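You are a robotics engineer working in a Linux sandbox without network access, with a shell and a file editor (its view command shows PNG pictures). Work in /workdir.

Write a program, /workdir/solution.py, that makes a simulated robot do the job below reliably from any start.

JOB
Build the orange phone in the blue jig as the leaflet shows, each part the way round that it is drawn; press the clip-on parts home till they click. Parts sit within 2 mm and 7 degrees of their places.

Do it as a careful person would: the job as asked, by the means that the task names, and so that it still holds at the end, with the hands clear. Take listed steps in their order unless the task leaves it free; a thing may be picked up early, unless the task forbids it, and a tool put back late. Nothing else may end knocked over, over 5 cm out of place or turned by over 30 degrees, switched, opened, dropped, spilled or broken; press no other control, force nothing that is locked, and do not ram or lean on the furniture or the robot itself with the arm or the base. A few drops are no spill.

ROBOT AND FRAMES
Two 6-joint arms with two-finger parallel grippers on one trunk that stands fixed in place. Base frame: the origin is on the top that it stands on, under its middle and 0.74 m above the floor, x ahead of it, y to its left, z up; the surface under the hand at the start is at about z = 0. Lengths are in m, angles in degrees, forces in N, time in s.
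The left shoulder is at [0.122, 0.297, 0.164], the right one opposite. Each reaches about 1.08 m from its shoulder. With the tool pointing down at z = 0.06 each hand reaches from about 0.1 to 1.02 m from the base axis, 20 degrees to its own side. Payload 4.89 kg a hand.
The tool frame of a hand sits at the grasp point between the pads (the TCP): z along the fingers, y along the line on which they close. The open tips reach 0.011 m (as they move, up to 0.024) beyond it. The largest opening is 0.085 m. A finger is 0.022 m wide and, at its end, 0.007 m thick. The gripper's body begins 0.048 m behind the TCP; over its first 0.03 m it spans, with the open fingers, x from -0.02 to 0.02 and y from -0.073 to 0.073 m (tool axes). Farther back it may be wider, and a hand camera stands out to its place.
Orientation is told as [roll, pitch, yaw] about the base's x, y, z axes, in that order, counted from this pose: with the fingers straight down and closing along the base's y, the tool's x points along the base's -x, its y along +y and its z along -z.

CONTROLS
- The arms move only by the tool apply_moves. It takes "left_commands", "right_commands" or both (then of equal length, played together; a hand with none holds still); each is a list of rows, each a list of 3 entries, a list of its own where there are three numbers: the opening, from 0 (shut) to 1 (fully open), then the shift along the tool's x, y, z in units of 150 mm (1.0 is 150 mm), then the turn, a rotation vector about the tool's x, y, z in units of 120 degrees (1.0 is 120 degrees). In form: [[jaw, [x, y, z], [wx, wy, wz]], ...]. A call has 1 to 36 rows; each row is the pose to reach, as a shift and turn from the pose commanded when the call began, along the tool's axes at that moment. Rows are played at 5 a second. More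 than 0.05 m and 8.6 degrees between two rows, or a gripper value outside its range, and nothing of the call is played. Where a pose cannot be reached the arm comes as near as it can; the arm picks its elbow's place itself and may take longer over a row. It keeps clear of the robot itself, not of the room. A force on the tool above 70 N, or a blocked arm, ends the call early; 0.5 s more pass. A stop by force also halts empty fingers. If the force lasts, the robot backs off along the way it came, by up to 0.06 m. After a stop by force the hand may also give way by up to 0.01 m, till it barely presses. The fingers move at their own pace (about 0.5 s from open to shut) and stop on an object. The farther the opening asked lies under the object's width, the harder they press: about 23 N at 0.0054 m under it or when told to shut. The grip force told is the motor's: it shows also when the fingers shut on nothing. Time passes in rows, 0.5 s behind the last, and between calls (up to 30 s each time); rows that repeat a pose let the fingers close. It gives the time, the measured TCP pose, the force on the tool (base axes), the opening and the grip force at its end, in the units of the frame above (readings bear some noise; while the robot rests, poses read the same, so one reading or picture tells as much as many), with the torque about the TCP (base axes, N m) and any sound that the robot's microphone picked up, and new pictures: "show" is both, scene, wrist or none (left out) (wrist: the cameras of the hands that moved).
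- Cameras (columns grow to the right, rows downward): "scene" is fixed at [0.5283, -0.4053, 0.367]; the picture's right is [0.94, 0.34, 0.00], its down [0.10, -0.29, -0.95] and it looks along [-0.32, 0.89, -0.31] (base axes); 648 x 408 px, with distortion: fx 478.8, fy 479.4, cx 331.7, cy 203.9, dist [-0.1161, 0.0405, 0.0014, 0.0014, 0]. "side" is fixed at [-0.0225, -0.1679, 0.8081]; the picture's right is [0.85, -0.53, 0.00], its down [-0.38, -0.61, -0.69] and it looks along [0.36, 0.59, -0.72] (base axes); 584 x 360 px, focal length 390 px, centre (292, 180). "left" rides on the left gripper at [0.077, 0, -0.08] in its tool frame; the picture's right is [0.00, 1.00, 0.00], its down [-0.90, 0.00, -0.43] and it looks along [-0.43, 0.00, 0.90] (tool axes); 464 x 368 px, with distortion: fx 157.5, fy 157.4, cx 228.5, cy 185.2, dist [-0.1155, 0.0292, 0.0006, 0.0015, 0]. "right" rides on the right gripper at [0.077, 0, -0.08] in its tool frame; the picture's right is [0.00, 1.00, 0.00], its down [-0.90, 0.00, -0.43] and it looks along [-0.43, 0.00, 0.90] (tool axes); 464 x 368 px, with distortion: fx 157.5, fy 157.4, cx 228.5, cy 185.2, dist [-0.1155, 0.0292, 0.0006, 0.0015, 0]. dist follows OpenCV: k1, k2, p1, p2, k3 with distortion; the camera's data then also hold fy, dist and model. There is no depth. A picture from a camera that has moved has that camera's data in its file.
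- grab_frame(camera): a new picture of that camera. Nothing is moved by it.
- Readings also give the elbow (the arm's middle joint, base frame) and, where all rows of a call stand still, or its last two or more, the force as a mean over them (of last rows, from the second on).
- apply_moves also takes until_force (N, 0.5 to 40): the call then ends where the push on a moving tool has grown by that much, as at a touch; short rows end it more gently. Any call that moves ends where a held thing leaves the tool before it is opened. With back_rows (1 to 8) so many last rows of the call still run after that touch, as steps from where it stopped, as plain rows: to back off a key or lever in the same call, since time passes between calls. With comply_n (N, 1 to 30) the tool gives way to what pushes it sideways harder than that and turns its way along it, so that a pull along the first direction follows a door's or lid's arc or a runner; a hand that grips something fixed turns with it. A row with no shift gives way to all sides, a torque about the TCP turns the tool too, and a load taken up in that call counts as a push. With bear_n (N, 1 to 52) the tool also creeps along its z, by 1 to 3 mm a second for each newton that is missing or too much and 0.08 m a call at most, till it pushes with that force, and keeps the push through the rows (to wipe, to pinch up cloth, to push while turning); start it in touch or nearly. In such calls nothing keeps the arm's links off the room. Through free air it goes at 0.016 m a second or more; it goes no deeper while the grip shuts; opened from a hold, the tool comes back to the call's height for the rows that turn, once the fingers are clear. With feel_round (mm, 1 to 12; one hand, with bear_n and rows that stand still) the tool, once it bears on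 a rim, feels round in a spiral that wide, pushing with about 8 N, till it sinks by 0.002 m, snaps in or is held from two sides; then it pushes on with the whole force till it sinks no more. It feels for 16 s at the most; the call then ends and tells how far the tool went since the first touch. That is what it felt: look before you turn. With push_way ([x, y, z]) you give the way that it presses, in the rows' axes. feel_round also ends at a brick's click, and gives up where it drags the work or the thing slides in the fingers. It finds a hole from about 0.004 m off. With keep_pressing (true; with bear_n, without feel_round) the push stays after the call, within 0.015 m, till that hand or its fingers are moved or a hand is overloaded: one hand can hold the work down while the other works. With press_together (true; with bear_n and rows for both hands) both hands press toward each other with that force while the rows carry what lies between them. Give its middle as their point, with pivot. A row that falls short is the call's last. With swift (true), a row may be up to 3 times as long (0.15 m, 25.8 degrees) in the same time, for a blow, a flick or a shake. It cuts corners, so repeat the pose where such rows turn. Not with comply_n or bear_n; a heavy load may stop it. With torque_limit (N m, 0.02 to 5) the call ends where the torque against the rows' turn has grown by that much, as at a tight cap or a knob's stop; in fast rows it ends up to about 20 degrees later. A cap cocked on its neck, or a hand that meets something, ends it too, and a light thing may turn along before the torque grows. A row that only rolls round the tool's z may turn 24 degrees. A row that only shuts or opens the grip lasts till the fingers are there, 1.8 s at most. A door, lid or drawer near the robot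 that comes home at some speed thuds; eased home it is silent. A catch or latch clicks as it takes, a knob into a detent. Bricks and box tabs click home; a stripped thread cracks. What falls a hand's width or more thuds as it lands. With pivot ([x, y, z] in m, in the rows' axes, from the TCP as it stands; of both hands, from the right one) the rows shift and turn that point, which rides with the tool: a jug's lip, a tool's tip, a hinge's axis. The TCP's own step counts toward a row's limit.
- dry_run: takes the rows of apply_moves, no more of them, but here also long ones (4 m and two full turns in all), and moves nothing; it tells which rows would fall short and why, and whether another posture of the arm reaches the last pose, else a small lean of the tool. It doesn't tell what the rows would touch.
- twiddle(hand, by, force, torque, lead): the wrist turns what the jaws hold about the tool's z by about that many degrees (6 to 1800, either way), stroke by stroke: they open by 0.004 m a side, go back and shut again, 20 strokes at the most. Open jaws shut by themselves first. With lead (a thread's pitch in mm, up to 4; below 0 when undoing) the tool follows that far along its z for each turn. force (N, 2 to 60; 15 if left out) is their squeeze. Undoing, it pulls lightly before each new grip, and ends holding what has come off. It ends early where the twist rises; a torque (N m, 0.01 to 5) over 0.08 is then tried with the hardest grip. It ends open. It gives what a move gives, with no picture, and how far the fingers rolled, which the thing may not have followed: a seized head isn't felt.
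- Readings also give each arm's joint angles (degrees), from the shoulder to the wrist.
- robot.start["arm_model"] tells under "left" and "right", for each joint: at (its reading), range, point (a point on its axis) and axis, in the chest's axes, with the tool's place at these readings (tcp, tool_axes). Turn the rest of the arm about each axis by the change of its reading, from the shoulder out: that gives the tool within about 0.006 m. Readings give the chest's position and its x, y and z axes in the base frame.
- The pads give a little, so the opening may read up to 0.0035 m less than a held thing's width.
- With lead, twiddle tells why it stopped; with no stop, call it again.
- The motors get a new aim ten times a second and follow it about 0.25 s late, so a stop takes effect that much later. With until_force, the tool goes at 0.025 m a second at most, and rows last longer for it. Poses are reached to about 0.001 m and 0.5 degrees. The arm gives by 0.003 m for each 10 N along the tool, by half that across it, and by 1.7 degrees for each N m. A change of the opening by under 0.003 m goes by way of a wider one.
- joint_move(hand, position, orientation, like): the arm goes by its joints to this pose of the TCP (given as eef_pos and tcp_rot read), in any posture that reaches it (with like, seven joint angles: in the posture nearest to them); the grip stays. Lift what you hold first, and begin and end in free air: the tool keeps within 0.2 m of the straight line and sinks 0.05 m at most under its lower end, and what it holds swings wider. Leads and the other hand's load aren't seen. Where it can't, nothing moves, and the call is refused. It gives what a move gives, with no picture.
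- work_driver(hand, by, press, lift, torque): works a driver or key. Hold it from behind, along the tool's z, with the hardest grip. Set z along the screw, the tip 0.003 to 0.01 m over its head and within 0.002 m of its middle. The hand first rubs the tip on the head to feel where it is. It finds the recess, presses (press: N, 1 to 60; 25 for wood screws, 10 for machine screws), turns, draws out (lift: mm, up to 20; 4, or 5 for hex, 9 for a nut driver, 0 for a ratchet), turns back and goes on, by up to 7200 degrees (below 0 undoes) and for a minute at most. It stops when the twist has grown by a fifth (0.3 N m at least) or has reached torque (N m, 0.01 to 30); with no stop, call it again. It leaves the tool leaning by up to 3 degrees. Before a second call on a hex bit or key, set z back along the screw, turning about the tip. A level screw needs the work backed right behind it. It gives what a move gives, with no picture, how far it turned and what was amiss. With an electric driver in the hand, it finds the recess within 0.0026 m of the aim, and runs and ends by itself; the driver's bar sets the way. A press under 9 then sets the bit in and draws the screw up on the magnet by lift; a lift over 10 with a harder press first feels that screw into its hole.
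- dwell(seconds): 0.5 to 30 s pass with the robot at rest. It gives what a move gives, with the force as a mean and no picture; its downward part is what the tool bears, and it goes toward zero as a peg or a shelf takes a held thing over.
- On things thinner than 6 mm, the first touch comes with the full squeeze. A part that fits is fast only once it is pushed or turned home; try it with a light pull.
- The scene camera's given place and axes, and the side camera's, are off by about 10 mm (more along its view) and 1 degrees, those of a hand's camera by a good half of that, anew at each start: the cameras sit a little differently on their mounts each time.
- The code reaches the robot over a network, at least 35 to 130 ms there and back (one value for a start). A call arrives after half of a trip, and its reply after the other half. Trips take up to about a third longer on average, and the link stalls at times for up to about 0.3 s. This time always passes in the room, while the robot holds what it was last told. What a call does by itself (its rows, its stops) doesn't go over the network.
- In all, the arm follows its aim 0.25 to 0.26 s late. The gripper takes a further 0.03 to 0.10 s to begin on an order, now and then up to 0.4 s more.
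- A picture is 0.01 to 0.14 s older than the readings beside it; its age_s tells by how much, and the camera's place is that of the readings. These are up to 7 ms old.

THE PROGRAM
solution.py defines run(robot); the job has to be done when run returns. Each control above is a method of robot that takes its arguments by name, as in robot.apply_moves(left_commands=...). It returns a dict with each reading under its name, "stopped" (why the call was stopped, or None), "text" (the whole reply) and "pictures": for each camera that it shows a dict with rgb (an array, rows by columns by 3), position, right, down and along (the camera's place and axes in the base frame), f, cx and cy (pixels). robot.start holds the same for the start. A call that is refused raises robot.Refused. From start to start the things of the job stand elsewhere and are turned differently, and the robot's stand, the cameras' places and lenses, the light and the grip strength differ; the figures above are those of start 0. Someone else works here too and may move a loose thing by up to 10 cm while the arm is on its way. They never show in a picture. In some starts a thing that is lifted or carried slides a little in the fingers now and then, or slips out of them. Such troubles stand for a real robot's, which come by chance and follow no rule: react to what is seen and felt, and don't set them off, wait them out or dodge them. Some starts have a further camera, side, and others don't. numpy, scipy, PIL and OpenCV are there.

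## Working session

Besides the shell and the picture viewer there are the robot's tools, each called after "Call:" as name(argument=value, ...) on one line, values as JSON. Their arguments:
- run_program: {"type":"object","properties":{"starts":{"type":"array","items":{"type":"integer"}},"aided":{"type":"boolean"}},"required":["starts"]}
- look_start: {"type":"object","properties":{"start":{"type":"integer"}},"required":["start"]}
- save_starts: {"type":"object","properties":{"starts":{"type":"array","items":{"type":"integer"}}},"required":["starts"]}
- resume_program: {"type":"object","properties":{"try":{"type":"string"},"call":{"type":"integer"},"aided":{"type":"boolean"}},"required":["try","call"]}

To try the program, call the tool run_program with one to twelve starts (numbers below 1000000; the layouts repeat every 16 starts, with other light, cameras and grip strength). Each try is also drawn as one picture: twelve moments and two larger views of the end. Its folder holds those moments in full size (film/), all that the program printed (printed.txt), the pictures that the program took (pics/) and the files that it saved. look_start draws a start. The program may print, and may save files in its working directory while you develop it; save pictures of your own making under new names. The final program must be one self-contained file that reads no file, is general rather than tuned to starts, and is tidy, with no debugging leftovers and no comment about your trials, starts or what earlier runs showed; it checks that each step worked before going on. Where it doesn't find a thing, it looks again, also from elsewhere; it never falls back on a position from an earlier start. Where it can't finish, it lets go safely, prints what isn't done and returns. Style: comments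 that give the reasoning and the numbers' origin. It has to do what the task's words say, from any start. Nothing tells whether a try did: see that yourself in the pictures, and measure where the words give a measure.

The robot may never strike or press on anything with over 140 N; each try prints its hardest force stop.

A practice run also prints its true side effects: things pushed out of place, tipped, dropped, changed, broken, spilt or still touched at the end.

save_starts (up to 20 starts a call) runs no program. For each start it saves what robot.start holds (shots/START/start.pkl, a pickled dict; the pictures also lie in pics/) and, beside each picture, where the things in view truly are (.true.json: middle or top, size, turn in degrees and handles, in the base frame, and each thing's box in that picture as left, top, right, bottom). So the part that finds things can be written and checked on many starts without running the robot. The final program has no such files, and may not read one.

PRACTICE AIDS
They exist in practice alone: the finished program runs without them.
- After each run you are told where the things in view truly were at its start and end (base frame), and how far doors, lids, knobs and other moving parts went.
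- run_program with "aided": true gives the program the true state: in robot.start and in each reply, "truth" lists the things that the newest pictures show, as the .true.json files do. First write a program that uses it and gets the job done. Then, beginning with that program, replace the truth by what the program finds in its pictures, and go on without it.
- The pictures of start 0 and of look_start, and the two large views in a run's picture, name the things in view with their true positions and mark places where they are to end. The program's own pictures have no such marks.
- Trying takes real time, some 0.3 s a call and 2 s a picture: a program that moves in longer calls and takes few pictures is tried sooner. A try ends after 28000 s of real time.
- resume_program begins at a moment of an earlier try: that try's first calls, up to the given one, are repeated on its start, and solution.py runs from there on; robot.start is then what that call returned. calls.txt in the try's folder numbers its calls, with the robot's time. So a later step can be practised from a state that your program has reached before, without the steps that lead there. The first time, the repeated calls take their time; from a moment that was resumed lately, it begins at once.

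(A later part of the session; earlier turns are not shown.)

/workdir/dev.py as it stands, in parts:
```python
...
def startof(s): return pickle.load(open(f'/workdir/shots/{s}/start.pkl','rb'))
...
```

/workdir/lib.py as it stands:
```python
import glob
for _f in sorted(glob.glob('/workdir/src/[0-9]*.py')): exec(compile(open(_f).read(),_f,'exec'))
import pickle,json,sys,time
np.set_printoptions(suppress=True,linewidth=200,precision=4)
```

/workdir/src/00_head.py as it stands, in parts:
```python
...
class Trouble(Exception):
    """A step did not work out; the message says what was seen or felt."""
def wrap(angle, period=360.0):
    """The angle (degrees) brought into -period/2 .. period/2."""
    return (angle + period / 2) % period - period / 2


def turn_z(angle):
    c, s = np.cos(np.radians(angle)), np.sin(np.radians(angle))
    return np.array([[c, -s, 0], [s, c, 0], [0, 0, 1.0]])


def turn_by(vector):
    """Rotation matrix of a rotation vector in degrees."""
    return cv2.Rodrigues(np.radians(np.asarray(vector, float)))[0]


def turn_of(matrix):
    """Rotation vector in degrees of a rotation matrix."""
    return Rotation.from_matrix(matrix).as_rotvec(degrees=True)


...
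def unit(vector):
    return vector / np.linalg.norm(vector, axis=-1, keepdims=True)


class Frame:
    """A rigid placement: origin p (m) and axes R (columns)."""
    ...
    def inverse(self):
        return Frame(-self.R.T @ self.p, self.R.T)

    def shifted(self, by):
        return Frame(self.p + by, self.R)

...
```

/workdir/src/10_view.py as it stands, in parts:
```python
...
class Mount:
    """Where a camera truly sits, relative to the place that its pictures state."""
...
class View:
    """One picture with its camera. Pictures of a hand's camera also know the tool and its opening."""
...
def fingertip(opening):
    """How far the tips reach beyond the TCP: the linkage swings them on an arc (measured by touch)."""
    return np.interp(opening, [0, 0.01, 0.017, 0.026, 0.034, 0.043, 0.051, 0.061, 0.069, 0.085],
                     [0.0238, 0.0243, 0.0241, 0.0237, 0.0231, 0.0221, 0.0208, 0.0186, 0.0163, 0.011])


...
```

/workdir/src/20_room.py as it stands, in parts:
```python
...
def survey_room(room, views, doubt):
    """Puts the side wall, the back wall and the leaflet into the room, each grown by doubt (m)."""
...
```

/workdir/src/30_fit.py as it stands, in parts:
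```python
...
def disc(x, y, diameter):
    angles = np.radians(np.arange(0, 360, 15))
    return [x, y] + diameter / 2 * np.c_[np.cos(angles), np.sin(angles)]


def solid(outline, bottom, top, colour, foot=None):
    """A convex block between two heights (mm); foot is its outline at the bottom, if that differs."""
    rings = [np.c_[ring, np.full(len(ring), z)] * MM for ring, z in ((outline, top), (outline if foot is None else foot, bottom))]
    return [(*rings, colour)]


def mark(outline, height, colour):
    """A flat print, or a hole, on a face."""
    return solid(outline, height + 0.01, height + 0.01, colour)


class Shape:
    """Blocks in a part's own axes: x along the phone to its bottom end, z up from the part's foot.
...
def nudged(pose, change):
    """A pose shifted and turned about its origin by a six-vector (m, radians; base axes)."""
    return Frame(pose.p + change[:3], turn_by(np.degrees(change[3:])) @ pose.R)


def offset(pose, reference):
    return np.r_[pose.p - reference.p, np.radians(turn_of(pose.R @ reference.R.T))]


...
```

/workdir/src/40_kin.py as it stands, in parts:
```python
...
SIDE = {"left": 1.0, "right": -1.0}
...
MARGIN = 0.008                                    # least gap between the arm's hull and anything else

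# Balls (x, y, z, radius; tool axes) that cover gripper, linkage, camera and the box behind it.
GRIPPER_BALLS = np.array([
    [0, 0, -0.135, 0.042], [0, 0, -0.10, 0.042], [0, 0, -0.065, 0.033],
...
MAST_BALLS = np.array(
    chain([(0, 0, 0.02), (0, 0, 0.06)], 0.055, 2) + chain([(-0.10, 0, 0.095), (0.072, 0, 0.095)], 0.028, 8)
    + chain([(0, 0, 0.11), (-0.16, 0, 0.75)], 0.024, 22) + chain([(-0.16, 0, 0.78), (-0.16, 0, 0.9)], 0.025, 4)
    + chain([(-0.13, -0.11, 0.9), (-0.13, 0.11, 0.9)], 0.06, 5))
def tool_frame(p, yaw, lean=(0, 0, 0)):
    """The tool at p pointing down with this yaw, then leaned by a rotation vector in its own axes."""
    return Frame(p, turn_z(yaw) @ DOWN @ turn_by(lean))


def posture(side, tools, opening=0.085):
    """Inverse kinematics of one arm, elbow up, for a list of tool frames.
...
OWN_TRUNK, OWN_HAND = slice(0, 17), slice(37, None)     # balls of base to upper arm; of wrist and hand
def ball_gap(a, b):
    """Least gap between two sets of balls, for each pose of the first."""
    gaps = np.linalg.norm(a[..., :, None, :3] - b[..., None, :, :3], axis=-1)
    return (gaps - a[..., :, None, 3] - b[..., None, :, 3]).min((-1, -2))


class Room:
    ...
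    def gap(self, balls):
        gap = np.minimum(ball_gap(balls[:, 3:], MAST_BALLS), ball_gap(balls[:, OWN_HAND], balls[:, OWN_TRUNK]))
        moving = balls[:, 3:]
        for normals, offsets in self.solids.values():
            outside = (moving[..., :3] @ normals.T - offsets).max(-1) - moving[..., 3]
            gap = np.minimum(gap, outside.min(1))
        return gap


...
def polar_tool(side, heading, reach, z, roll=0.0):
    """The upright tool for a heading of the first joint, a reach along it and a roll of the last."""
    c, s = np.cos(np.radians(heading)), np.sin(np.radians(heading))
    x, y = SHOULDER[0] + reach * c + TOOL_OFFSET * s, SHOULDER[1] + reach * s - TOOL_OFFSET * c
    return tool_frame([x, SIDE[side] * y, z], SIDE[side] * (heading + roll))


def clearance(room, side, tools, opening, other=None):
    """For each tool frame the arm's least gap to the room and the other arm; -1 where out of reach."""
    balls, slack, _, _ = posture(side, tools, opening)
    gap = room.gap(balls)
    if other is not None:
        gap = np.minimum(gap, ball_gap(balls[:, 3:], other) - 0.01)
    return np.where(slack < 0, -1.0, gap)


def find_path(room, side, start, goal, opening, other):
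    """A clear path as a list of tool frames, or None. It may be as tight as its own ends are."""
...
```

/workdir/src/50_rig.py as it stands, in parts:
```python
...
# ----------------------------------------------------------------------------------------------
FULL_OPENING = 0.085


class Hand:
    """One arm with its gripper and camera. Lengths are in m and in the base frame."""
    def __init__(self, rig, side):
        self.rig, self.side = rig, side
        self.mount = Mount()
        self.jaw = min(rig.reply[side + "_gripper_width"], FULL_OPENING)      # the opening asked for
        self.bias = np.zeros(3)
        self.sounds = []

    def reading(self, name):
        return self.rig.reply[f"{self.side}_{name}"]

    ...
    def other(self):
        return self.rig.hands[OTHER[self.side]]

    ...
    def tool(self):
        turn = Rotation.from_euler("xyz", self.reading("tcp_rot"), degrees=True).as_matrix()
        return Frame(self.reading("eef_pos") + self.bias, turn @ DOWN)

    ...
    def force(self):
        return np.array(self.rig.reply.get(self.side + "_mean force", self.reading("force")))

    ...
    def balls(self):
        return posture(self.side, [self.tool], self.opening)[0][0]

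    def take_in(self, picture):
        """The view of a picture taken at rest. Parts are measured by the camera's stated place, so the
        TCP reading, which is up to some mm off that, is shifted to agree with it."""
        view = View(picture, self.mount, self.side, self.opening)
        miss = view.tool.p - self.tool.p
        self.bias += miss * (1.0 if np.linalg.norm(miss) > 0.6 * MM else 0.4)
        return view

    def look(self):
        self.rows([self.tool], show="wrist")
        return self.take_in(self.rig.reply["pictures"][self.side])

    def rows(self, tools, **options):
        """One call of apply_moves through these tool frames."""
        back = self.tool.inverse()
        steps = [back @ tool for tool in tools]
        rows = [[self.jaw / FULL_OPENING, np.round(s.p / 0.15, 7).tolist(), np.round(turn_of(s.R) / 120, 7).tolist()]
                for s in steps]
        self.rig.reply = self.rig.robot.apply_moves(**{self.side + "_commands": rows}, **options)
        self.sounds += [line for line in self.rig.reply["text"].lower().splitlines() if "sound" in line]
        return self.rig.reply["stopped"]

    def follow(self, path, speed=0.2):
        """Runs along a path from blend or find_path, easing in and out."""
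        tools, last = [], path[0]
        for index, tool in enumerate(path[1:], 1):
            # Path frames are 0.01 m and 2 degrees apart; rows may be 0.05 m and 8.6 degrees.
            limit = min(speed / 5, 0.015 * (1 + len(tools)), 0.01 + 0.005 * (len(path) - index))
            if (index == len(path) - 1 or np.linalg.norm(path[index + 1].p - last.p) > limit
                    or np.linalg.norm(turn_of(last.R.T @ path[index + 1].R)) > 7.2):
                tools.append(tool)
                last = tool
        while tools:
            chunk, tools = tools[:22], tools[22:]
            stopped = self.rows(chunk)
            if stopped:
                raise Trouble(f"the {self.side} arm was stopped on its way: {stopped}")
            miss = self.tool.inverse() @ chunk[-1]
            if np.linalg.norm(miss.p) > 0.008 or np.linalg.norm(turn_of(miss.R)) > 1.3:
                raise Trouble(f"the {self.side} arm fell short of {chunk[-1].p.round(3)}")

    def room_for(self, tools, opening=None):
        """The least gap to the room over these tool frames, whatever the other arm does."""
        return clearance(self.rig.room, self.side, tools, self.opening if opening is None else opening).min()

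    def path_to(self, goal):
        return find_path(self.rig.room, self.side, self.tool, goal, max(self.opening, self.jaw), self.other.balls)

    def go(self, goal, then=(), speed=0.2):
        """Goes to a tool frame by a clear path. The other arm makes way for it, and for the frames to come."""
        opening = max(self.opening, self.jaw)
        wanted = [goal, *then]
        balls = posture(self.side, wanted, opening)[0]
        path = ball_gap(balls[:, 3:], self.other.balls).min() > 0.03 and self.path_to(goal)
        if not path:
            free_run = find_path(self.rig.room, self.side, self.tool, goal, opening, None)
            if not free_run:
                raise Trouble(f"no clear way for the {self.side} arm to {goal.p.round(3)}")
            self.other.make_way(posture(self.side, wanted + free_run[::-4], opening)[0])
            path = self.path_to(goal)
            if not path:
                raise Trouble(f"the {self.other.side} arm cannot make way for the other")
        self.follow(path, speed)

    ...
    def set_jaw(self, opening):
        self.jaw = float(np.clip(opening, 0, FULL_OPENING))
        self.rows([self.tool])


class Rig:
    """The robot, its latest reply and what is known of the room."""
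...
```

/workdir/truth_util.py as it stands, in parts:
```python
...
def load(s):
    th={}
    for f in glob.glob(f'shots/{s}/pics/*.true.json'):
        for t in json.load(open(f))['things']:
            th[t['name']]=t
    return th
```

```bash
cd /workdir && cat > src/35_parts.py <<'EOF'
# ----------------------------------------------------------------------------------------------
# The jig and the parts. All sizes are in mm, measured in close pictures of the hand cameras.
# ----------------------------------------------------------------------------------------------
BOTH = (1, -1)
CORNERS = [(i, j) for i in BOTH for j in BOTH]


def rim(outline, bottom, top, colour="black", closed=True):
    """The thin walls round a pocket. They lean outward, so they funnel a part in."""
    walls = []
    for a, b in zip(outline[:None if closed else -1], np.roll(outline, -1, 0)):
        out = unit(np.array([b[1] - a[1], a[0] - b[0]]))
        foot = np.array([a, b, b + 0.7 * out, a + 0.7 * out])
        walls += solid(foot + 0.45 * out, bottom, top, colour, foot)
    return walls


def block(length, width, height, colour, *details):
    return Shape(height, solid(box(0, 0, length, width), 0, height, colour), *details)


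def bracket(length, *details):
    """A thin plate on two legs."""
    legs = [solid(box(0, s * 27.5, length - 2, 1), 0, 8, "leg") for s in BOTH]
    return Shape(8.8, *legs, solid(box(0, 0, length, 56.7), 8, 8.8, "black"), *details)


JIG_PAD = 15.8
JIG = Shape(
    7.9, solid(box(0, 0, 198, 111, 6), 0, 7.9, "blue"), mark(np.array([[-82, 10], [-96.3, 0], [-82, -10]]), 7.9, "red"),
    solid(box(0, 0, 133, 49), 7.9, JIG_PAD, "black"),
    *[solid(disc(91 * i, 47 * j, 6.3), 7.9, 9, "steel") + solid(box(60.5 * i, 33.5 * j, 18, 4), 7.9, 20.7, "white")
      + solid(box(71.5 * i, 22.2 * j, 4, 18), 7.9, 20.7, "white") for i, j in CORNERS])

FRAME = Shape(
    4, solid(box(0, 0, 138, 62, 5), 0, 2, "glass"), solid(box(0, 0, 133.7, 57.8, 4), 2, 4, "plate"),
    mark(np.array([[-32.5, -2], [-39.7, -7], [-32.5, -12]]), 4, "red"),
    *[rim(outline, 4, 6) for outline in (box(-57.5, -17, 13.6, 9.6), box(-58.5, 0, 9.6, 13.6), box(-58.5, 17, 10.6, 10.6),
                                         box(54, 16.5, 17.6, 17.6), disc(54, -19.5, 11.6))],
    *[rim(([17, 0] + [i, j] * np.array([[24.3, 17.3], [24.3, 26.3], [15.3, 26.3]]))[::i * j], 4, 6, closed=False)
      for i, j in CORNERS],
    *[solid(disc(x, y, 4.6), 4, 5.1, "post") for x, y in ((-45, 21), (-29.5, 0), (-14, -21), (48, 3), (60, 3))],
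    *[solid(disc(x, y, 4.6), 4, 5.1, "gold") + solid(disc(x, y, 0.8), 5.1, 8, "gold", disc(x, y, 2))
      for x, y in ((-45, -21), (-14, 21), (48, -8), (60, -8))])

MAIN_BOARD = block(
    38.6, 52.8, 1.3, "board", *[mark(disc(15.3 * s, 20.7 * s, 2.7), 1.3, "hole") for s in BOTH],
    rim(box(-10.5, 16.5, 14.4, 14.4), 1.3, 3), rim(box(-10.5, 0, 11.4, 11.4), 1.3, 3),
    rim(box(8.5, -9.5, 14.2, 8.2), 1.3, 3, "steel"), solid(box(14.5, -21, 4, 8), 1.3, 2.5, "white"),
    *[mark(outline, 1.3, "gold") for outline in (box(-10.5, 16.5, 9, 3), box(-10.5, 0, 6, 3), box(8, 6.5, 18, 18),
                                                 box(-7.5, -16, 10, 12), *[box(x, -9.5, 1.2, 5) for x in (4.5, 8.5, 12.5)])],
    solid(box(8, 6.5, 16, 16), 1.3, 2.7, "black"), solid(box(-7.5, -16, 8, 10), 1.3, 2.7, "black"))

PORT_BOARD = block(
    19.8, 17.6, 1.1, "blue", *[mark(disc(6 * s, -5, 2.8), 1.1, "hole") for s in BOTH],
    solid(box(-5.5, 3.1, 4, 8), 1.1, 2.4, "white"), solid(box(6.3, 3.1, 7.1, 8.6), 1.1, 4, "steel"))

LINK_STRIP = Shape(
    1.6, solid(np.array([[-10, -14.1], [10, 7.1], [10, 14.1], [-10, -7.1]]), 1, 1.6, "orange"),
    *[solid(box(20 * s, 10.6 * s, 20.3, 7), 1, 1.6, "orange") + solid(box(31.75 * s, 10.6 * s, 6, 9), 0, 2.2, "black")
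      + mark(box(31.75 * s, 10.6 * s, 5, 7.4), 2.2, "steel") for s in BOTH])

BACK_COVER = Shape(
    13.5, solid(box(0, 0, 138, 62, 5), 0, 13.5, "orange"), rim(box(-40, 8.25, 15.3, 33.4), 13.5, 14.9),
    *[mark(disc(x, y, diameter), 13.5, "hole") for x, y, diameter in ((-40, 16.5, 9.8), (-40, 0, 8.6), (-20.5, 0, 13.8))])


class Part:
    """A part, its place in the phone and how it is handled.

    place: x, y and the foot's height in the frame's axes. symmetry: the turn (degrees) after which it
    looks the same, 0 if round. grip: the direction in which the fingers close (degrees from the part's x),
    the width there, the middle between the pads (x, y) and the height of the fingertips on the part.
    """

    def __init__(self, name, shape, place, symmetry, grip):
        self.name, self.shape, self.symmetry = name, shape, symmetry
        self.place = Frame(np.array(place) * MM)
        self.closing, self.width, self.grip = grip[0], grip[1] * MM, np.array(grip[2:]) * MM


PARTS = [
    Part("phone frame", FRAME, (0, 0, 0), 360, (90, 62, 0, 0, -0.5)),
    Part("earpiece", block(8.6, 12.6, 5, "white", mark(box(0, 0, 4, 9, 1.7), 5, "grey")),
         (-58.5, 0, 4), 180, (0, 8.6, 0, 0, 2.8)),
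    Part("selfie camera", block(9.6, 9.6, 4.7, "purple", solid(disc(0, 0, 6.5), 4.7, 5.1, "black")),
         (-58.5, 17, 4), 90, (0, 9.6, 0, 3, 2.7)),
    Part("headphone jack", block(12.6, 8.6, 5, "red", *[mark(box(0, 2 * s, 9, 1.1), 5, "gold") for s in BOTH]),
         (-57.5, -17, 4), 180, (0, 12.6, 0, -3, 2.8)),
    Part("loudspeaker", block(16.6, 16.6, 5, "black", mark(disc(0, 0, 13), 5, "grey")),
         (54, 16.5, 4), 90, (0, 16.6, 0, 0, 2.8)),
    Part("vibration motor", Shape(4.5, solid(disc(0, 0, 10.6), 0, 4.5, "steel"), mark(disc(0, 0, 8.4), 4.5, "blue")),
         (54, -19.5, 4), 0, (0, 10.6, 0, -3, 2.6)),
    Part("main board", MAIN_BOARD, (-29.5, 0, 5.1), 360, (90, 52.8, 0, 0, -0.5)),
    Part("port board", PORT_BOARD, (54, -3, 5.1), 360, (0, 19.8, 0, -1, -0.5)),
    Part("wide camera", block(10.6, 10.6, 4.5, "gold", solid(disc(0, 0, 7.7), 4.5, 6, "black")),
         (-40, 0, 6.4), 90, (90, 10.6, 3, 0, 2.4)),
    Part("main camera", block(13.6, 13.6, 4.5, "black", solid(disc(0, 0, 9.4), 4.5, 6.1, "ring"), mark(disc(0, 0, 6.6), 6.1, "lens")),
         (-40, 16.5, 6.4), 90, (0, 13.6, 0, 2.5, 2.7)),
    Part("square shield", block(17.7, 17.7, 3.7, "steel", *[mark(disc(4.5 * i, 4.5 * j, 1.15), 3.7, "black") for i, j in CORNERS]),
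         (-21.5, 6.5, 6.4), 90, (90, 17.7, 2, 0, 2.0)),
    Part("card reader", block(13.8, 7.9, 3.3, "yellow", mark(box(0, 0, 9, 4.9), 3.3, "steel")),
         (-21, -9.5, 6.4), 180, (0, 13.8, 0, -5.5, 1.8)),
    Part("copper shield", block(9.8, 11.8, 3.7, "copper", *[mark(disc(2.5 * i, 3 * j, 1.15), 3.7, "black") for i, j in CORNERS]),
         (-37, -16, 6.4), 180, (0, 9.8, 0, -9, 2.0)),
    Part("battery", block(47.4, 51.6, 5.3, "teal", mark(box(-19.6, 0, 7.1, 50.6), 5.3, "cream")),
         (17, 0, 4), 360, (90, 51.6, 0, 0, 2.0)),
    Part("link strip", LINK_STRIP, (16.75, -10.5, 8.4), 180, (136.7, 4.8, 0, 0, 1.0)),
    Part("large bracket", bracket(38.7, mark(disc(-10.5, 16.5, 11.8), 8.8, "hole"), mark(disc(-10.5, 0, 10), 8.8, "hole"),
                                  mark(box(8, 21, 12, 3), 8.8, "gold"), mark(box(8, -19, 12, 8), 8.8, "gold"),
                                  rim(disc(8.9, 0, 12.5), 8.8, 10.3, "ring")),
         (-29.5, 0, 4), 360, (90, 56.7, 0, 0, 4.5)),
    Part("small bracket", bracket(18.8, *[mark(box(0, 18 * s, 12, 6), 8.8, "gold") for s in BOTH]),
         (54, 0, 4), 180, (90, 56.7, 0, 0, 4.5)),
    Part("fingerprint reader", Shape(3.9, solid(disc(0, 0, 11.7), 0, 3.9, "green"), mark(disc(0, 0, 11.7), 3.9, "steel"),
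                                     mark(disc(0, 0, 9.4), 3.91, "green")),
         (-20.6, 0, 12.8), 0, (90, 11.7, 0, 0, 2.0)),
    Part("back cover", BACK_COVER, (0, 0, 2), 360, (90, 62, 0, 0, 7)),
    Part("camera cover", Shape(3.6, solid(box(0, 0, 14.5, 32.6, 2), 0, 3.6, "black"),
                               *[solid(disc(0, 8.2 * s, 10), 3.6, 4.3, "ring") + mark(disc(0, 8.2 * s, 7.1), 4.3, "lens") for s in BOTH]),
         (-40, 8.25, 15.5), 180, (0, 14.5, 0, 0, 1.8)),
]
EOF
python - <<'EOF'
s=open('src/50_rig.py').read()
a=s.index('    def look(self):'); b=s.index('    def follow(self')
s=s[:a]+'''    def look(self):
        self.hold(show="wrist")
        return self.take_in(self.rig.reply["pictures"][self.side])

    def play(self, steps, **options):
        """One call of apply_moves; steps are frames relative to the pose commanded at its start."""
        rows = [[self.jaw / FULL_OPENING, np.round(s.p / 0.15, 7).tolist(), np.round(turn_of(s.R) / 120, 7).tolist()]
                for s in steps]
        self.rig.reply = self.rig.robot.apply_moves(**{self.side + "_commands": rows}, **options)
        self.sounds += [line for line in self.rig.reply["text"].lower().splitlines() if "sound" in line]
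        return self.rig.reply["stopped"]

    def hold(self, rows=1, **options):
        return self.play([Frame()] * rows, **options)

    def rows(self, tools, **options):
        """Moves through these tool frames. The arm stops up to 1 mm from what is commanded, anew at each
        move, so the commanded pose is kept track of and only drawn slowly toward the readings."""
        back = self.aim.inverse()
        stopped = self.play([back @ tool for tool in tools], **options)
        miss = offset(self.tool, tools[-1])
        lost = stopped or np.linalg.norm(miss[:3]) > 1.8 * MM or np.linalg.norm(miss[3:]) > 0.015
        self.aim = self.tool if lost else nudged(tools[-1], 0.3 * miss)
        return stopped

    def settle(self, goal, within, turn=0.35):
        """Asks for a pose again and again until the arm happens to stop within these mm (tool axes) of it."""
        for attempt in range(60):
            miss, slack = goal.inverse() @ self.tool, 1 + attempt / 25
            square = np.abs(turn_of(miss.R)).max() <= turn * slack
            if square and np.all(np.abs(miss.p) <= np.multiply(within, MM * slack)):
                return attempt
            if self.rows([Frame(goal.p, self.aim.R if square else goal.R)]):
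                break
        raise Trouble(f"the {self.side} hand does not come to rest at {goal.p.round(3)}")

    def bear(self, force, rows):
        """Creeps along the tool's z until it pushes with this force. Rows that stand still keep it on its line."""
        stopped = self.hold(rows, bear_n=force)
        self.aim = self.tool @ Frame([0, 0, self.push * GIVE])
        return stopped

    @property
    def push(self):
        return -self.force @ self.tool.R[:, 2]

'''+s[b:]
s=s.replace("        self.sounds = []\n","        self.aim = self.tool                                                  # the pose commanded\n        self.sounds = []\n")
s=s.replace("FULL_OPENING = 0.085\n","FULL_OPENING = 0.085\nGIVE = 0.0003           # the arm gives by this many m for each N along the tool\n")
s=s.replace("        self.rows([self.tool])\n","        self.hold()\n")
s=s.replace("        self.bias += miss * (1.0 if np.linalg.norm(miss) > 0.6 * MM else 0.4)\n","        miss *= 1.0 if np.linalg.norm(miss) > 0.6 * MM else 0.5\n        self.bias, self.aim = self.bias + miss, self.aim.shifted(miss)\n")
open('src/50_rig.py','w').write(s)
s=open('src/40_kin.py').read()
s=s.replace("gap = np.minimum(ball_gap(balls[:, 3:], MAST_BALLS), ball_gap(balls[:, OWN_HAND], balls[:, OWN_TRUNK]))","gap = np.minimum(ball_gap(balls[:, 3:], MAST_BALLS), ball_gap(balls[:, OWN_HAND], balls[:, OWN_TRUNK])) - SHY")
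s=s.replace("ball_gap(balls[:, 3:], other) - 0.01)","ball_gap(balls[:, 3:], other) - SHY)")
s=s.replace("\n# Balls (x, y, z","SHY = 0.028                                       # the robot itself refuses to come nearer to its own body\n\n# Balls (x, y, z")
open('src/40_kin.py','w').write(s)
s=open('src/50_rig.py').read()
s=s.replace("self.other.balls).min() > 0.03 and","self.other.balls).min() > SHY + MARGIN and")
open('src/50_rig.py','w').write(s)
EOF
cat > exp.py <<'EOF'
exec(open('/workdir/lib.py').read())
GUESS={'phone frame':(0.18,0.311,.013,-87),'earpiece':(0.335,-0.345,.013,-91),'selfie camera':(0.459,-0.344,.013,-91),'headphone jack':(0.273,-0.345,.013,-90),
'loudspeaker':(0.273,-0.283,.013,-86),'vibration motor':(0.397,-0.282,.013,-88),'main board':(0.185,0.184,.013,-86),'port board':(0.282,0.143,.013,-92),
'wide camera':(0.458,-0.22,.013,-88),'main camera':(0.272,-0.221,.013,-91),'square shield':(0.334,-0.221,.013,-92),'card reader':(0.147,-0.117,0,-98),
'copper shield':(0.459,-0.282,.013,-93),'battery':(0.273,0.353,.013,-84),'link strip':(0.376,0.172,.012,-85),'large bracket':(0.2158,-0.109,0,95.9),
'small bracket':(0.116,-0.069,0,-89.3),'fingerprint reader':(0.397,-0.344,.013,-88),'back cover':(0.4394,0.3368,.0037,165.6),'camera cover':(0.3345,-0.283,.013,-90)}
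BY={p.name:p for p in PARTS}
def pr(f): return '%s %.2f t%.2f'%((f.p*1000).round(2),f.yaw,f.tilt)
def setup(robot):
    rig=Rig(robot); rig.log=[]
    st=pickle.load(open('/workdir/shots/9/start.pkl','rb'))
    survey_room(rig.room,[View(st['pictures'][s],Mount(),s) for s in SIDE],0.012)
    h=rig.hands['right']; h.mount.error=Frame(np.array([3.42,-8.44,2.32])*MM,turn_by([-0.17,-0.04,-0.36])); h.mount.known=True
    rig.jig=Frame([0.32951,-0.0652,0],turn_z(-89.84)); rig.phone=rig.jig@Frame([0,0,JIG_PAD*MM])
    return rig,h
def snap(h,tag):
    v=h.look(); h.rig.log.append((tag,h.side,h.rig.reply)); pickle.dump(h.rig.log,open('log.pkl','wb')); return v
def grip_frame(part,flip):
    return tool_frame(part.grip+[0,0,fingertip(part.width)],part.closing-90+180*flip)
def over(h,point,yaw,z=0.065):
    t=tool_frame([0,0,0],yaw); c=(t@STATED_CAMERA@h.mount.error).p
    return tool_frame([point[0]-c[0],point[1]-c[1],z],yaw)
def up(t,d): return t.shifted([0,0,d])
def travel(h,goal,z=0.085):
    if np.linalg.norm(goal.p[:2]-h.tool.p[:2])>0.1 or abs(wrap(goal.yaw-h.tool.yaw))>20:
        if h.tool.p[2]<z-0.005: h.go(up(h.tool,z-h.tool.p[2]))
        if goal.p[2]<z: h.go(up(goal,z-goal.p[2]))
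    h.go(goal)
def inhand(h,part,held,tag):
    v=snap(h,tag); guess=v.tool@held
    p,cs=fit([v],part.shape,guess,(2*MM,0.1*MM,0.5,3),(0.6*MM,0)); d=v.tool.inverse()@p
    print('  inhand',tag,((d.p-held.p)*1000).round(2),turn_of(d.R@held.R.T).round(1),'expl %.2f shown %.2f'%(cs[0].explained,cs[0].shown),'w %.1f'%(h.opening*1000))
def pick(h,part,flip=None,squeeze=0.0054):
    g=GUESS[part.name]; pose=Frame(g[:3],turn_z(g[3])); target=h.rig.phone@part.place
    def score(f):
        G=grip_frame(part,f); ts=[pose@G,target@G,over(h,pose.p,(pose@G).yaw+180)]
        return min(h.room_for(ts,part.width+0.01),0.03)-1e-5*np.abs(posture(h.side,ts)[3]).max()
    if flip is None: flip=max((0,1),key=score)
    G=grip_frame(part,flip); print(part.name,'flip',flip,round(score(flip),3))
    h.jaw=min(0.085,part.width+0.009); yaw=(pose@G).yaw+180
    travel(h,over(h,pose.p,yaw)); v1=snap(h,part.name+' top')
    tilt=3 if part.name=='back cover' else 0.05
    pose,cs=fit([v1],part.shape,pose,(3*MM,0.1*MM,tilt,5))
    h.go(up(pose@G,0.022)); v2=snap(h,part.name+' near')
    p2,cs=fit([v1,v2],part.shape,pose,(3*MM,2*MM,tilt,5),(0.6*MM,0)); print('  seen',pr(pose),'|',pr(p2),np.round([c.explained for c in cs],2))
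    if tilt>1: pose=p2
    if not part.symmetry: pose=Frame(pose.p,turn_z(g[3]))
    h.go(up(pose@G,0.004)); n=h.settle(pose@G,(0.8,0.5,0.2))
    held=h.tool.inverse()@pose; print('  settle',n,'miss',((G.inverse().p-held.p)*1000).round(2),h.force)
    held=Frame([held.p[0],G.inverse().p[1],held.p[2]],G.R.T)
    h.set_jaw(part.width-squeeze); print('  grip',h.opening*1000,h.reading('gripper_force'),h.force,h.sounds); h.sounds=[]
    h.rows([up(h.aim,0.003),up(h.aim,0.012),up(h.aim,0.03)]); inhand(h,part,held,part.name+' lifted')
    return held
def bear(h,f,n,target=None,held=None,tag=''):
    st=h.bear(f,n); d=target.inverse()@h.tool@held
    print('  %sbear %d'%(tag,f),(d.p*1000).round(2),h.force.round(1),np.array(h.reading('torque')),'w %.1f'%(h.opening*1000),st or '',h.sounds or ''); h.sounds=[]
def place(h,part,held,forces=(4,8,14,20),shift=(0,0,0),hover=0.0035):
    target=h.rig.phone@part.place; goal=target@Frame(np.array(shift)*MM)@held.inverse()
    travel(h,up(goal,0.022)); inhand(h,part,held,part.name+' hover')
    h.go(up(goal,hover+0.002)); n=h.settle(up(goal,hover),(0.25,0.25,0.8)); print('  settle',n,((target.inverse()@h.tool@held).p*1000).round(2),h.force)
    bear(h,2,int(hover*1500)+4,target,held)
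    for f in forces: bear(h,f,4,target,held)
    if forces: bear(h,2,4,target,held)
    h.set_jaw(part.width+0.004); h.rows([up(h.aim,0.004),up(h.aim,0.012),up(h.aim,0.03)])
    check(h,part)
def check(h,part):
    target=h.rig.phone@part.place
    v2=snap(h,part.name+' left'); h.go(over(h,target.p,h.tool.yaw+180,0.07)); v=snap(h,part.name+' placed')
    p,cs=fit([v,v2],part.shape,target,(2*MM,2*MM,0.3,3)); print('  placed',pr(target.inverse()@p),np.round([c.explained for c in cs],2),h.sounds or ''); h.sounds=[]
    return p
def press(h,x,y,z,yaw=0,forces=(2,5,10,15,20,30)):
    spot=h.rig.phone@Frame(np.array([x,y,z])*MM); tip=Frame([0,0,fingertip(0)])
    goal=spot@tool_frame([0,0,fingertip(0)],yaw)
    if abs(wrap(goal.yaw-h.tool.yaw))>100: goal=spot@tool_frame([0,0,fingertip(0)],yaw+180)
    h.jaw=0; travel(h,up(goal,0.02)); h.go(up(goal,0.004)); h.settle(up(goal,0.003),(0.5,0.5,0.8))
    for f in forces: bear(h,f,9 if f==2 else 4,spot,tip,'press ')
    h.rows([up(h.tool,0.004),up(h.tool,0.02)])
EOF
cat > solution.py <<'EOF'
exec(open('/workdir/exp.py').read())
def run(robot):
    rig,h=setup(robot)
    travel(h,over(h,rig.jig.p,0,0.08)); snap(h,'jig')
    press(h,0,0,0,forces=(2,5,10))
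    for part in PARTS[:2]:
        held=pick(h,part); place(h,part,held,hover=0.008 if part is PARTS[0] else 0.0035)
EOF
```

```text
(no output)
```

Call:
run_program(starts=[9])

```text
start 9: the program crashed; ended at 36 s after 27 calls; force stops 0; side effects: none; picture: runs/013_start9/film.png
truly, at the start (base frame, m): phone frame middle [0.18, 0.311, 0.017], turned -87.0 degrees; earpiece middle [0.335, -0.345, 0.016], turned -91.0 degrees; selfie camera middle [0.459, -0.344, 0.016], turned -91.0 degrees; headphone jack middle [0.273, -0.345, 0.016], turned -90.0 degrees; loudspeaker middle [0.273, -0.283, 0.016], turned -86.0 degrees; vibration motor middle [0.397, -0.282, 0.015], turned -88.0 degrees; green main board middle [0.185, 0.184, 0.015], turned -86.0 degrees; blue port board middle [0.282, 0.143, 0.015], turned -92.0 degrees; teal battery middle [0.273, 0.353, 0.016], turned -84.0 degrees; fingerprint reader middle [0.397, -0.344, 0.015], turned -92.0 degrees; main camera middle [0.272, -0.221, 0.016], turned -91.0 degrees; wide camera middle [0.458, -0.22, 0.016], turned -88.0 degrees; square shield middle [0.334, -0.221, 0.015], turned -92.0 degrees; copper shield middle [0.459, -0.282, 0.015], turned -93.0 degrees; card reader middle [0.147, -0.117, 0.002], turned 81.0 degrees; orange link strip middle [0.376, 0.172, 0.013], turned -85.0 degrees
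truly, at the end (base frame, m): phone frame middle [0.18, 0.311, 0.017], turned -87.0 degrees; earpiece middle [0.335, -0.345, 0.016], turned -91.0 degrees; selfie camera middle [0.459, -0.344, 0.016], turned -91.0 degrees; headphone jack middle [0.273, -0.345, 0.016], turned -90.0 degrees; loudspeaker middle [0.273, -0.283, 0.016], turned -86.0 degrees; vibration motor middle [0.397, -0.282, 0.015], turned -88.0 degrees; green main board middle [0.185, 0.184, 0.015], turned -86.0 degrees; blue port board middle [0.282, 0.143, 0.015], turned -92.0 degrees; teal battery middle [0.273, 0.353, 0.016], turned -84.0 degrees; fingerprint reader middle [0.397, -0.344, 0.015], turned -92.0 degrees; main camera middle [0.272, -0.221, 0.016], turned -91.0 degrees; wide camera middle [0.458, -0.22, 0.016], turned -88.0 degrees; square shield middle [0.334, -0.221, 0.015], turned -92.0 degrees; copper shield middle [0.459, -0.282, 0.015], turned -93.0 degrees; card reader middle [0.147, -0.117, 0.002], turned 81.0 degrees; orange link strip middle [0.376, 0.172, 0.013], turned -85.0 degrees
  press bear 2 [-1.04 -0.32  0.03] [-0.6 -0.1  1.2] [0.   0.02 0.03] w 0.0  
  press bear 5 [-1.04 -0.32  0.03] [-1.2 -0.6  4. ] [0.01 0.02 0.  ] w 0.0  
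  press bear 10 [-1.04 -0.32  0.03] [-2.2 -1.2  9. ] [-0.01  0.04 -0.02] w 0.0  
phone frame flip 0 0.019
  seen [179.8  311.2   12.22] -87.24 t0.08 | [179.78 311.24  12.25] -87.23 t0.09 [0.85 0.83]
Traceback (most recent call last):
  File "solution.py", line 7, in run
    held=pick(h,part); place(h,part,held,hover=0.008 if part is PARTS[0] else 0.0035)
  File "<string>", line 48, in pick
  File "/workdir/src/50_rig.py", line 137, in go
    raise Trouble(f"the {self.other.side} arm cannot make way for the other")
<run_path>.Trouble: the left arm cannot make way for the other
```

```bash
cd /workdir && grep -v '^[a-z_]*\(_\| \)[a-z_ ]*:' runs/009_start9/printed.txt | cut -c1-120 | head -50 | tail -48; cat > fake.py <<'EOF'
from dev import *
class Fake:
    class Refused(Exception): pass
    def __init__(s,start): s.start=start; s.st=dict(start); s.calls=0; s.nrows=0
    def apply_moves(s,**kw):
        s.st=dict(s.st); s.calls+=1
        for side in SIDE:
            rows=kw.get(side+'_commands')
            if rows:
                s.nrows+=len(rows)
                T=Frame(s.st[side+'_eef_pos'],Rotation.from_euler('xyz',s.st[side+'_tcp_rot'],degrees=True).as_matrix()@DOWN)
                last=Frame()
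                for j,p,w in rows:
                    F=Frame(np.array(p)*.15,turn_by(np.array(w)*120)); d=last.inverse()@F; last=F
                    assert np.linalg.norm(d.p)<=0.05 and np.linalg.norm(turn_of(d.R))<=8.6
                T=T@F; s.st[side+'_eef_pos']=T.p; s.st[side+'_tcp_rot']=Rotation.from_matrix(T.R@DOWN).as_euler('xyz',degrees=True); s.st[side+'_gripper_width']=j*0.085
        s.st['stopped']=None; s.st['text']=''
        return s.st
EOF
python - <<'EOF'
from fake import *
exec(open('exp.py').read())
rig,h=setup(Fake(startof(9)))
part=PARTS[0]; pose=Frame((0.18,0.311,.013),turn_z(-87))
for f in (0,1):
  g=pose@grip_frame(part,f); B=posture('right',[g],0.07)[0][0]
  for hd in range(-165,166,15):
    best=max(((ball_gap(B[3:],posture('left',[t])[0][0]),clearance(rig.room,'left',[t],0.085)[0],r,z) for r in (0.22,0.32,0.45) for z in (0.3,0.45,0.62) for t in [polar_tool('left',hd,r,z)]),key=lambda a:min(a[0]-SHY,a[1]))
    print(f,hd,np.round(best,3))
EOF
```

```text
bear2 j1.00 [ 0.2  0.2 -5.3] z 0.0239 [-1.0, 0.4, 0.1] 0.0852 None 2.2
right joints allow a turn about the tool's z of: [140.0, -200.0]
   bear8 [ -0.2   0.1 -12.9] z 0.011 [-1.5, 0.5, 3.1] 0.0852 None 1.6
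bear2 j0.80 [ 0.4  0.1 -5.1] z 0.0245 [-0.2, -1.1, -0.2] 0.0677 None 2.2
   bear8 [-0.2 -0.1 -8.2] z 0.0163 [-0.8, 0.0, 7.9] 0.0689 None 1.6
bear2 j0.70 [ 0.  -0.6 -5.4] z 0.0243 [-0.7, -0.4, 0.8] 0.06 None 2.2
   bear8 [ 0.   0.5 -5.7] z 0.0186 [-1.6, 0.0, 7.6] 0.0609 None 2.1
bear2 j0.60 [ 0.   0.1 -5.2] z 0.0256 [-1.0, 0.2, 0.3] 0.0506 None 2.2
   bear8 [ 0.   0.4 -4.8] z 0.0208 [-2.9, -0.8, 7.2] 0.0512 None 1.6
bear2 j0.50 [ 1.1  0.  -5.9] z 0.0251 [-0.6, -0.1, 0.0] 0.043 None 2.2
   bear8 [-0.2  0.2 -3. ] z 0.0221 [-2.0, -0.9, 7.5] 0.0433 None 1.6
bear2 j0.40 [ 0.2 -0.3 -5.1] z 0.0246 [0.9, 0.3, 0.0] 0.0337 None 2.2
   bear8 [ 0.   0.2 -1.5] z 0.0231 [-2.8, 0.3, 9.4] 0.034 None 1.6
bear2 j0.30 [ 0.1  0.2 -6. ] z 0.0245 [-0.4, 0.4, -1.0] 0.0255 None 2.2
   bear8 [ 0.2  0.2 -0.8] z 0.0237 [-1.7, -0.8, 8.0] 0.0261 None 1.6
bear2 j0.20 [ 0.1  0.1 -5.5] z 0.0241 [-0.2, -0.2, 2.7] 0.0168 None 2.2
   bear8 [0. 0. 0.] z 0.0241 [-2.1, -0.6, 8.0] 0.0168 None 1.6
bear2 j0.15 [ 0.1  0.1 -5.3] z 0.0244 [-0.7, 0.8, 0.3] 0.0128 None 2.2
   bear8 [0. 0. 0.] z 0.0244 [-1.7, -0.7, 7.9] 0.0128 None 1.6
bear2 j0.10 [ 0.2  0.2 -5.1] z 0.0244 [-1.0, -0.4, -0.6] 0.0075 None 2.2
right joints allow a turn about the tool's z of: [140.0, -200.0]
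   bear8 [ 0.   0.  -0.1] z 0.0243 [-2.5, -1.8, 8.0] 0.0075 None 1.6
   bear20 [ 0.  -0.1  0. ] z 0.0243 [-4.2, 0.0, 17.8] 0.0075 None 1.6
   bear40 [ 0.   0.3 -0.1] z 0.0242 [-10.6, -2.3, 40.5] 0.0078 None 1.6
   rest [0. 0. 0.] z 0.0242 [-11.2, -2.6, 41.3] 0.0078 None 1.6
[-9.2, -3.0, 42.0]
bear2 j0.05 [ 0.1  0.1 -5.3] z 0.0247 [-0.3, -0.6, 0.5] 0.0034 None 2.2
   bear8 [ 0.3  0.1 -0.6] z 0.0241 [-1.7, -0.3, 8.0] 0.0034 None 1.6
bear2 j0.00 [ 0.  -0.1 -5.1] z 0.0246 [-0.2, 0.3, 0.5] 0.0002 None 2.2
   bear8 [ 0.1 -0.1 -0.8] z 0.0238 [-2.9, -1.2, 8.0] 0.0002 None 1.6
free [ 0.   0.  -0.1] z 0.0928 [0.6, 0.3, 0.9] 0.0002 None 0.8
free [-0.1  0.1 -1.1] z 0.0917 [-0.3, 0.2, -0.2] 0.0002 None 0.8
free [0.1 0.1 0. ] z 0.0917 [0.3, 0.3, 0.0] 0.0002 None 0.8
free [-0.1  0.   0. ] z 0.0917 [-0.1, -0.1, 0.2] 0.0002 None 0.8
free [-0.1  0.  -1.3] z 0.0904 [0.3, -0.6, -0.9] 0.0002 None 0.8
free [0.1 0.1 0.1] z 0.0905 [0.1, 0.3, -0.6] 0.0002 None 0.8
free [-0.2 -0.1 -1. ] z 0.0895 [-0.7, -0.2, -0.1] 0.0002 None 0.8
free [0.  0.  0.1] z 0.0896 [0.6, 1.0, -0.6] 0.0002 None 0.8
jaw [ 0.  -0.1  0.4] z 0.09 [0.4, -0.3, -0.2] 0.0259 None 1.2
jaw [0. 0. 0.] z 0.09 [-1.5, 0.2, 1.0] 0.0078 None 1.2
jaw [ 0.   0.  -0.1] z 0.0899 [0.1, 0.0, -1.3] 0.0262 None 1.2
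jaw [-0.1  0.   0. ] z 0.0899 [-0.6, -0.2, 0.5] 0.008 None 1.2
jaw [ 0.   0.  -0.1] z 0.0898 [0.8, 0.1, -0.3] 0.0262 None 1.2
jaw [0.  0.1 0. ] z 0.0898 [-1.1, 0.6, 0.0] 0.008 None 1.2
0 -165 [ 0.031 -1.     0.22   0.3  ]
0 -150 [ 0.031 -0.099  0.45   0.62 ]
0 -135 [ 0.031 -0.074  0.45   0.62 ]
0 -120 [ 0.031 -0.065  0.45   0.45 ]
0 -105 [ 0.031 -0.041  0.45   0.3  ]
0 -90 [-0.011 -0.048  0.45   0.45 ]
0 -75 [0.031 0.019 0.45  0.62 ]
0 -60 [0.031 0.073 0.45  0.62 ]
0 -45 [0.031 0.087 0.45  0.62 ]
0 -30 [0.031 0.009 0.32  0.62 ]
0 -15 [0.031 0.023 0.32  0.62 ]
0 0 [0.007 0.038 0.22  0.3  ]
0 15 [-0.016 -0.013  0.32   0.3  ]
0 30 [-0.054 -0.065  0.32   0.3  ]
0 45 [-0.095 -0.038  0.22   0.3  ]
0 60 [-0.074 -0.094  0.22   0.45 ]
0 75 [-0.089 -0.153  0.22   0.3  ]
0 90 [-0.08  -0.197  0.22   0.3  ]
0 105 [-0.04  -0.222  0.22   0.3  ]
0 120 [-0.    -0.228  0.22   0.3  ]
0 135 [ 0.027 -0.212  0.22   0.3  ]
0 150 [ 0.031 -0.192  0.22   0.3  ]
0 165 [ 0.031 -0.217  0.45   0.3  ]
1 -165 [ 0.039 -1.     0.22   0.3  ]
1 -150 [ 0.039 -0.099  0.45   0.62 ]
1 -135 [ 0.039 -0.074  0.45   0.62 ]
1 -120 [ 0.039 -0.065  0.45   0.45 ]
1 -105 [ 0.039 -0.041  0.45   0.3  ]
1 -90 [-0.011 -0.048  0.45   0.45 ]
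1 -75 [0.039 0.019 0.45  0.62 ]
1 -60 [0.039 0.073 0.45  0.62 ]
1 -45 [0.039 0.087 0.45  0.62 ]
1 -30 [0.039 0.018 0.45  0.3  ]
1 -15 [0.031 0.023 0.32  0.62 ]
1 0 [0.007 0.038 0.22  0.3  ]
1 15 [-0.016 -0.013  0.32   0.3  ]
1 30 [-0.054 -0.065  0.32   0.3  ]
1 45 [-0.095 -0.038  0.22   0.3  ]
1 60 [-0.074 -0.094  0.22   0.45 ]
1 75 [-0.089 -0.153  0.22   0.3  ]
1 90 [-0.08  -0.197  0.22   0.3  ]
1 105 [-0.04  -0.222  0.22   0.3  ]
1 120 [-0.    -0.228  0.22   0.3  ]
1 135 [ 0.039 -0.212  0.22   0.3  ]
1 150 [ 0.039 -0.192  0.22   0.3  ]
1 165 [ 0.039 -0.217  0.45   0.3  ]
```

```bash
cd /workdir
cat > solution.py <<'EOF'
exec(open('/workdir/exp.py').read())
def run(robot):
    rig,h=setup(robot); L=rig.hands['left']
    h.go(polar_tool('right',30,0.45,0.2)); L.go(polar_tool('left',-50,0.45,0.62))
    out=[]
    def line(tag,a,b):
        path=find_path(rig.room,'right',h.tool,a,0.07,L.balls)
        if not path: return
        k=max(1,len(path)//7); pre=path[k::k][:7]+[a]
        tools=[Frame(a.p+t*(b.p-a.p),a.R) for t in np.linspace(0,1,29)[1:]]
        back=h.aim.inverse(); steps=[back@t for t in pre+tools]
        try: r=robot.dry_run(right_commands=[[0.8,(s.p/0.15).tolist(),(turn_of(s.R)/120).tolist()] for s in steps])
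        except robot.Refused as e: print(e); return
        if len(out)<2: print(r)
        out.append((tag,len(pre),[(t.p,t.R) for t in tools],r['text']))
    for az in (-30,-50,-70,-90,-110):
        for yaw in range(-90,240,45):
            d=np.array([np.cos(np.radians(az)),np.sin(np.radians(az)),0]); c=np.array([0.06,0.42,0.03])
            line('left',tool_frame(c+0.26*d,yaw),tool_frame(c+0.09*d,yaw))
    for az in (60,20,-20,-60,-90):
        for yaw in range(-90,240,45):
            d=np.array([np.cos(np.radians(az)),np.sin(np.radians(az)),0]); c=np.array([0.0,0.0,0.03])
            line('mast',tool_frame(c+0.26*d,yaw),tool_frame(c+0.07*d,yaw))
    for az in (0,45,80):
        for yaw in range(-180,180,45):
          for z in (0.03,0.15):
            d=np.array([np.cos(np.radians(az)),np.sin(np.radians(az)),0]); c=np.array([0.06,-0.42,z])
            line('own',tool_frame(c+0.32*d,yaw),tool_frame(c+0.15*d,yaw))
    pickle.dump((out,L.balls),open('dry.pkl','wb'))
EOF
```

```text
(no output)
```

Call:
run_program(starts=[9])

```text
start 9: the program ran to its end; ended at 16 s after 89 calls; force stops 0; side effects: none; picture: runs/014_start9/film.png
truly, at the start (base frame, m): phone frame middle [0.18, 0.311, 0.017], turned -87.0 degrees; earpiece middle [0.335, -0.345, 0.016], turned -91.0 degrees; selfie camera middle [0.459, -0.344, 0.016], turned -91.0 degrees; headphone jack middle [0.273, -0.345, 0.016], turned -90.0 degrees; loudspeaker middle [0.273, -0.283, 0.016], turned -86.0 degrees; vibration motor middle [0.397, -0.282, 0.015], turned -88.0 degrees; green main board middle [0.185, 0.184, 0.015], turned -86.0 degrees; blue port board middle [0.282, 0.143, 0.015], turned -92.0 degrees; teal battery middle [0.273, 0.353, 0.016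], turned -84.0 degrees; fingerprint reader middle [0.397, -0.344, 0.015], turned -92.0 degrees; main camera middle [0.272, -0.221, 0.016], turned -91.0 degrees; wide camera middle [0.458, -0.22, 0.016], turned -88.0 degrees; square shield middle [0.334, -0.221, 0.015], turned -92.0 degrees; copper shield middle [0.459, -0.282, 0.015], turned -93.0 degrees; card reader middle [0.147, -0.117, 0.002], turned 81.0 degrees; orange link strip middle [0.376, 0.172, 0.013], turned -85.0 degrees
truly, at the end (base frame, m): phone frame middle [0.18, 0.311, 0.017], turned -87.0 degrees; earpiece middle [0.335, -0.345, 0.016], turned -91.0 degrees; selfie camera middle [0.459, -0.344, 0.016], turned -91.0 degrees; headphone jack middle [0.273, -0.345, 0.016], turned -90.0 degrees; loudspeaker middle [0.273, -0.283, 0.016], turned -86.0 degrees; vibration motor middle [0.397, -0.282, 0.015], turned -88.0 degrees; green main board middle [0.185, 0.184, 0.015], turned -86.0 degrees; blue port board middle [0.282, 0.143, 0.015], turned -92.0 degrees; teal battery middle [0.273, 0.353, 0.016], turned -84.0 degrees; fingerprint reader middle [0.397, -0.344, 0.015], turned -92.0 degrees; main camera middle [0.272, -0.221, 0.016], turned -91.0 degrees; wide camera middle [0.458, -0.22, 0.016], turned -88.0 degrees; square shield middle [0.334, -0.221, 0.015], turned -92.0 degrees; copper shield middle [0.459, -0.282, 0.015], turned -93.0 degrees; card reader middle [0.147, -0.117, 0.002], turned 81.0 degrees; orange link strip middle [0.376, 0.172, 0.013], turned -85.0 degrees
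{'stopped': None, 'text': "right hand would fall short: row 24, 25, 26, 27, 28, 29, 30, 31, 32, 33, 34, 35, 36 (row 24: the arm would meet the robot's body; short by 0.006 m and 0.0 degrees; no clear posture reaches the last pose from here)", 'right hand would fall short': "row 24, 25, 26, 27, 28, 29, 30, 31, 32, 33, 34, 35, 36 (row 24: the arm would meet the robot's body; short by 0.006 m and 0.0 degrees; no clear posture reaches the last pose from here)", 'pictures': {}}
{'stopped': None, 'text': 'right hand would fall short: row 23, 24, 25, 26, 27, 28, 29, 30, 31, 32, 33, 34, 35, 36 (row 23: the arm would meet the other arm; short by 0.005 m and 0.0 degrees; no clear posture reaches the last pose from here)', 'right hand would fall short': 'row 23, 24, 25, 26, 27, 28, 29, 30, 31, 32, 33, 34, 35, 36 (row 23: the arm would meet the other arm; short by 0.005 m and 0.0 degrees; no clear posture reaches the last pose from here)', 'pictures': {}}
```

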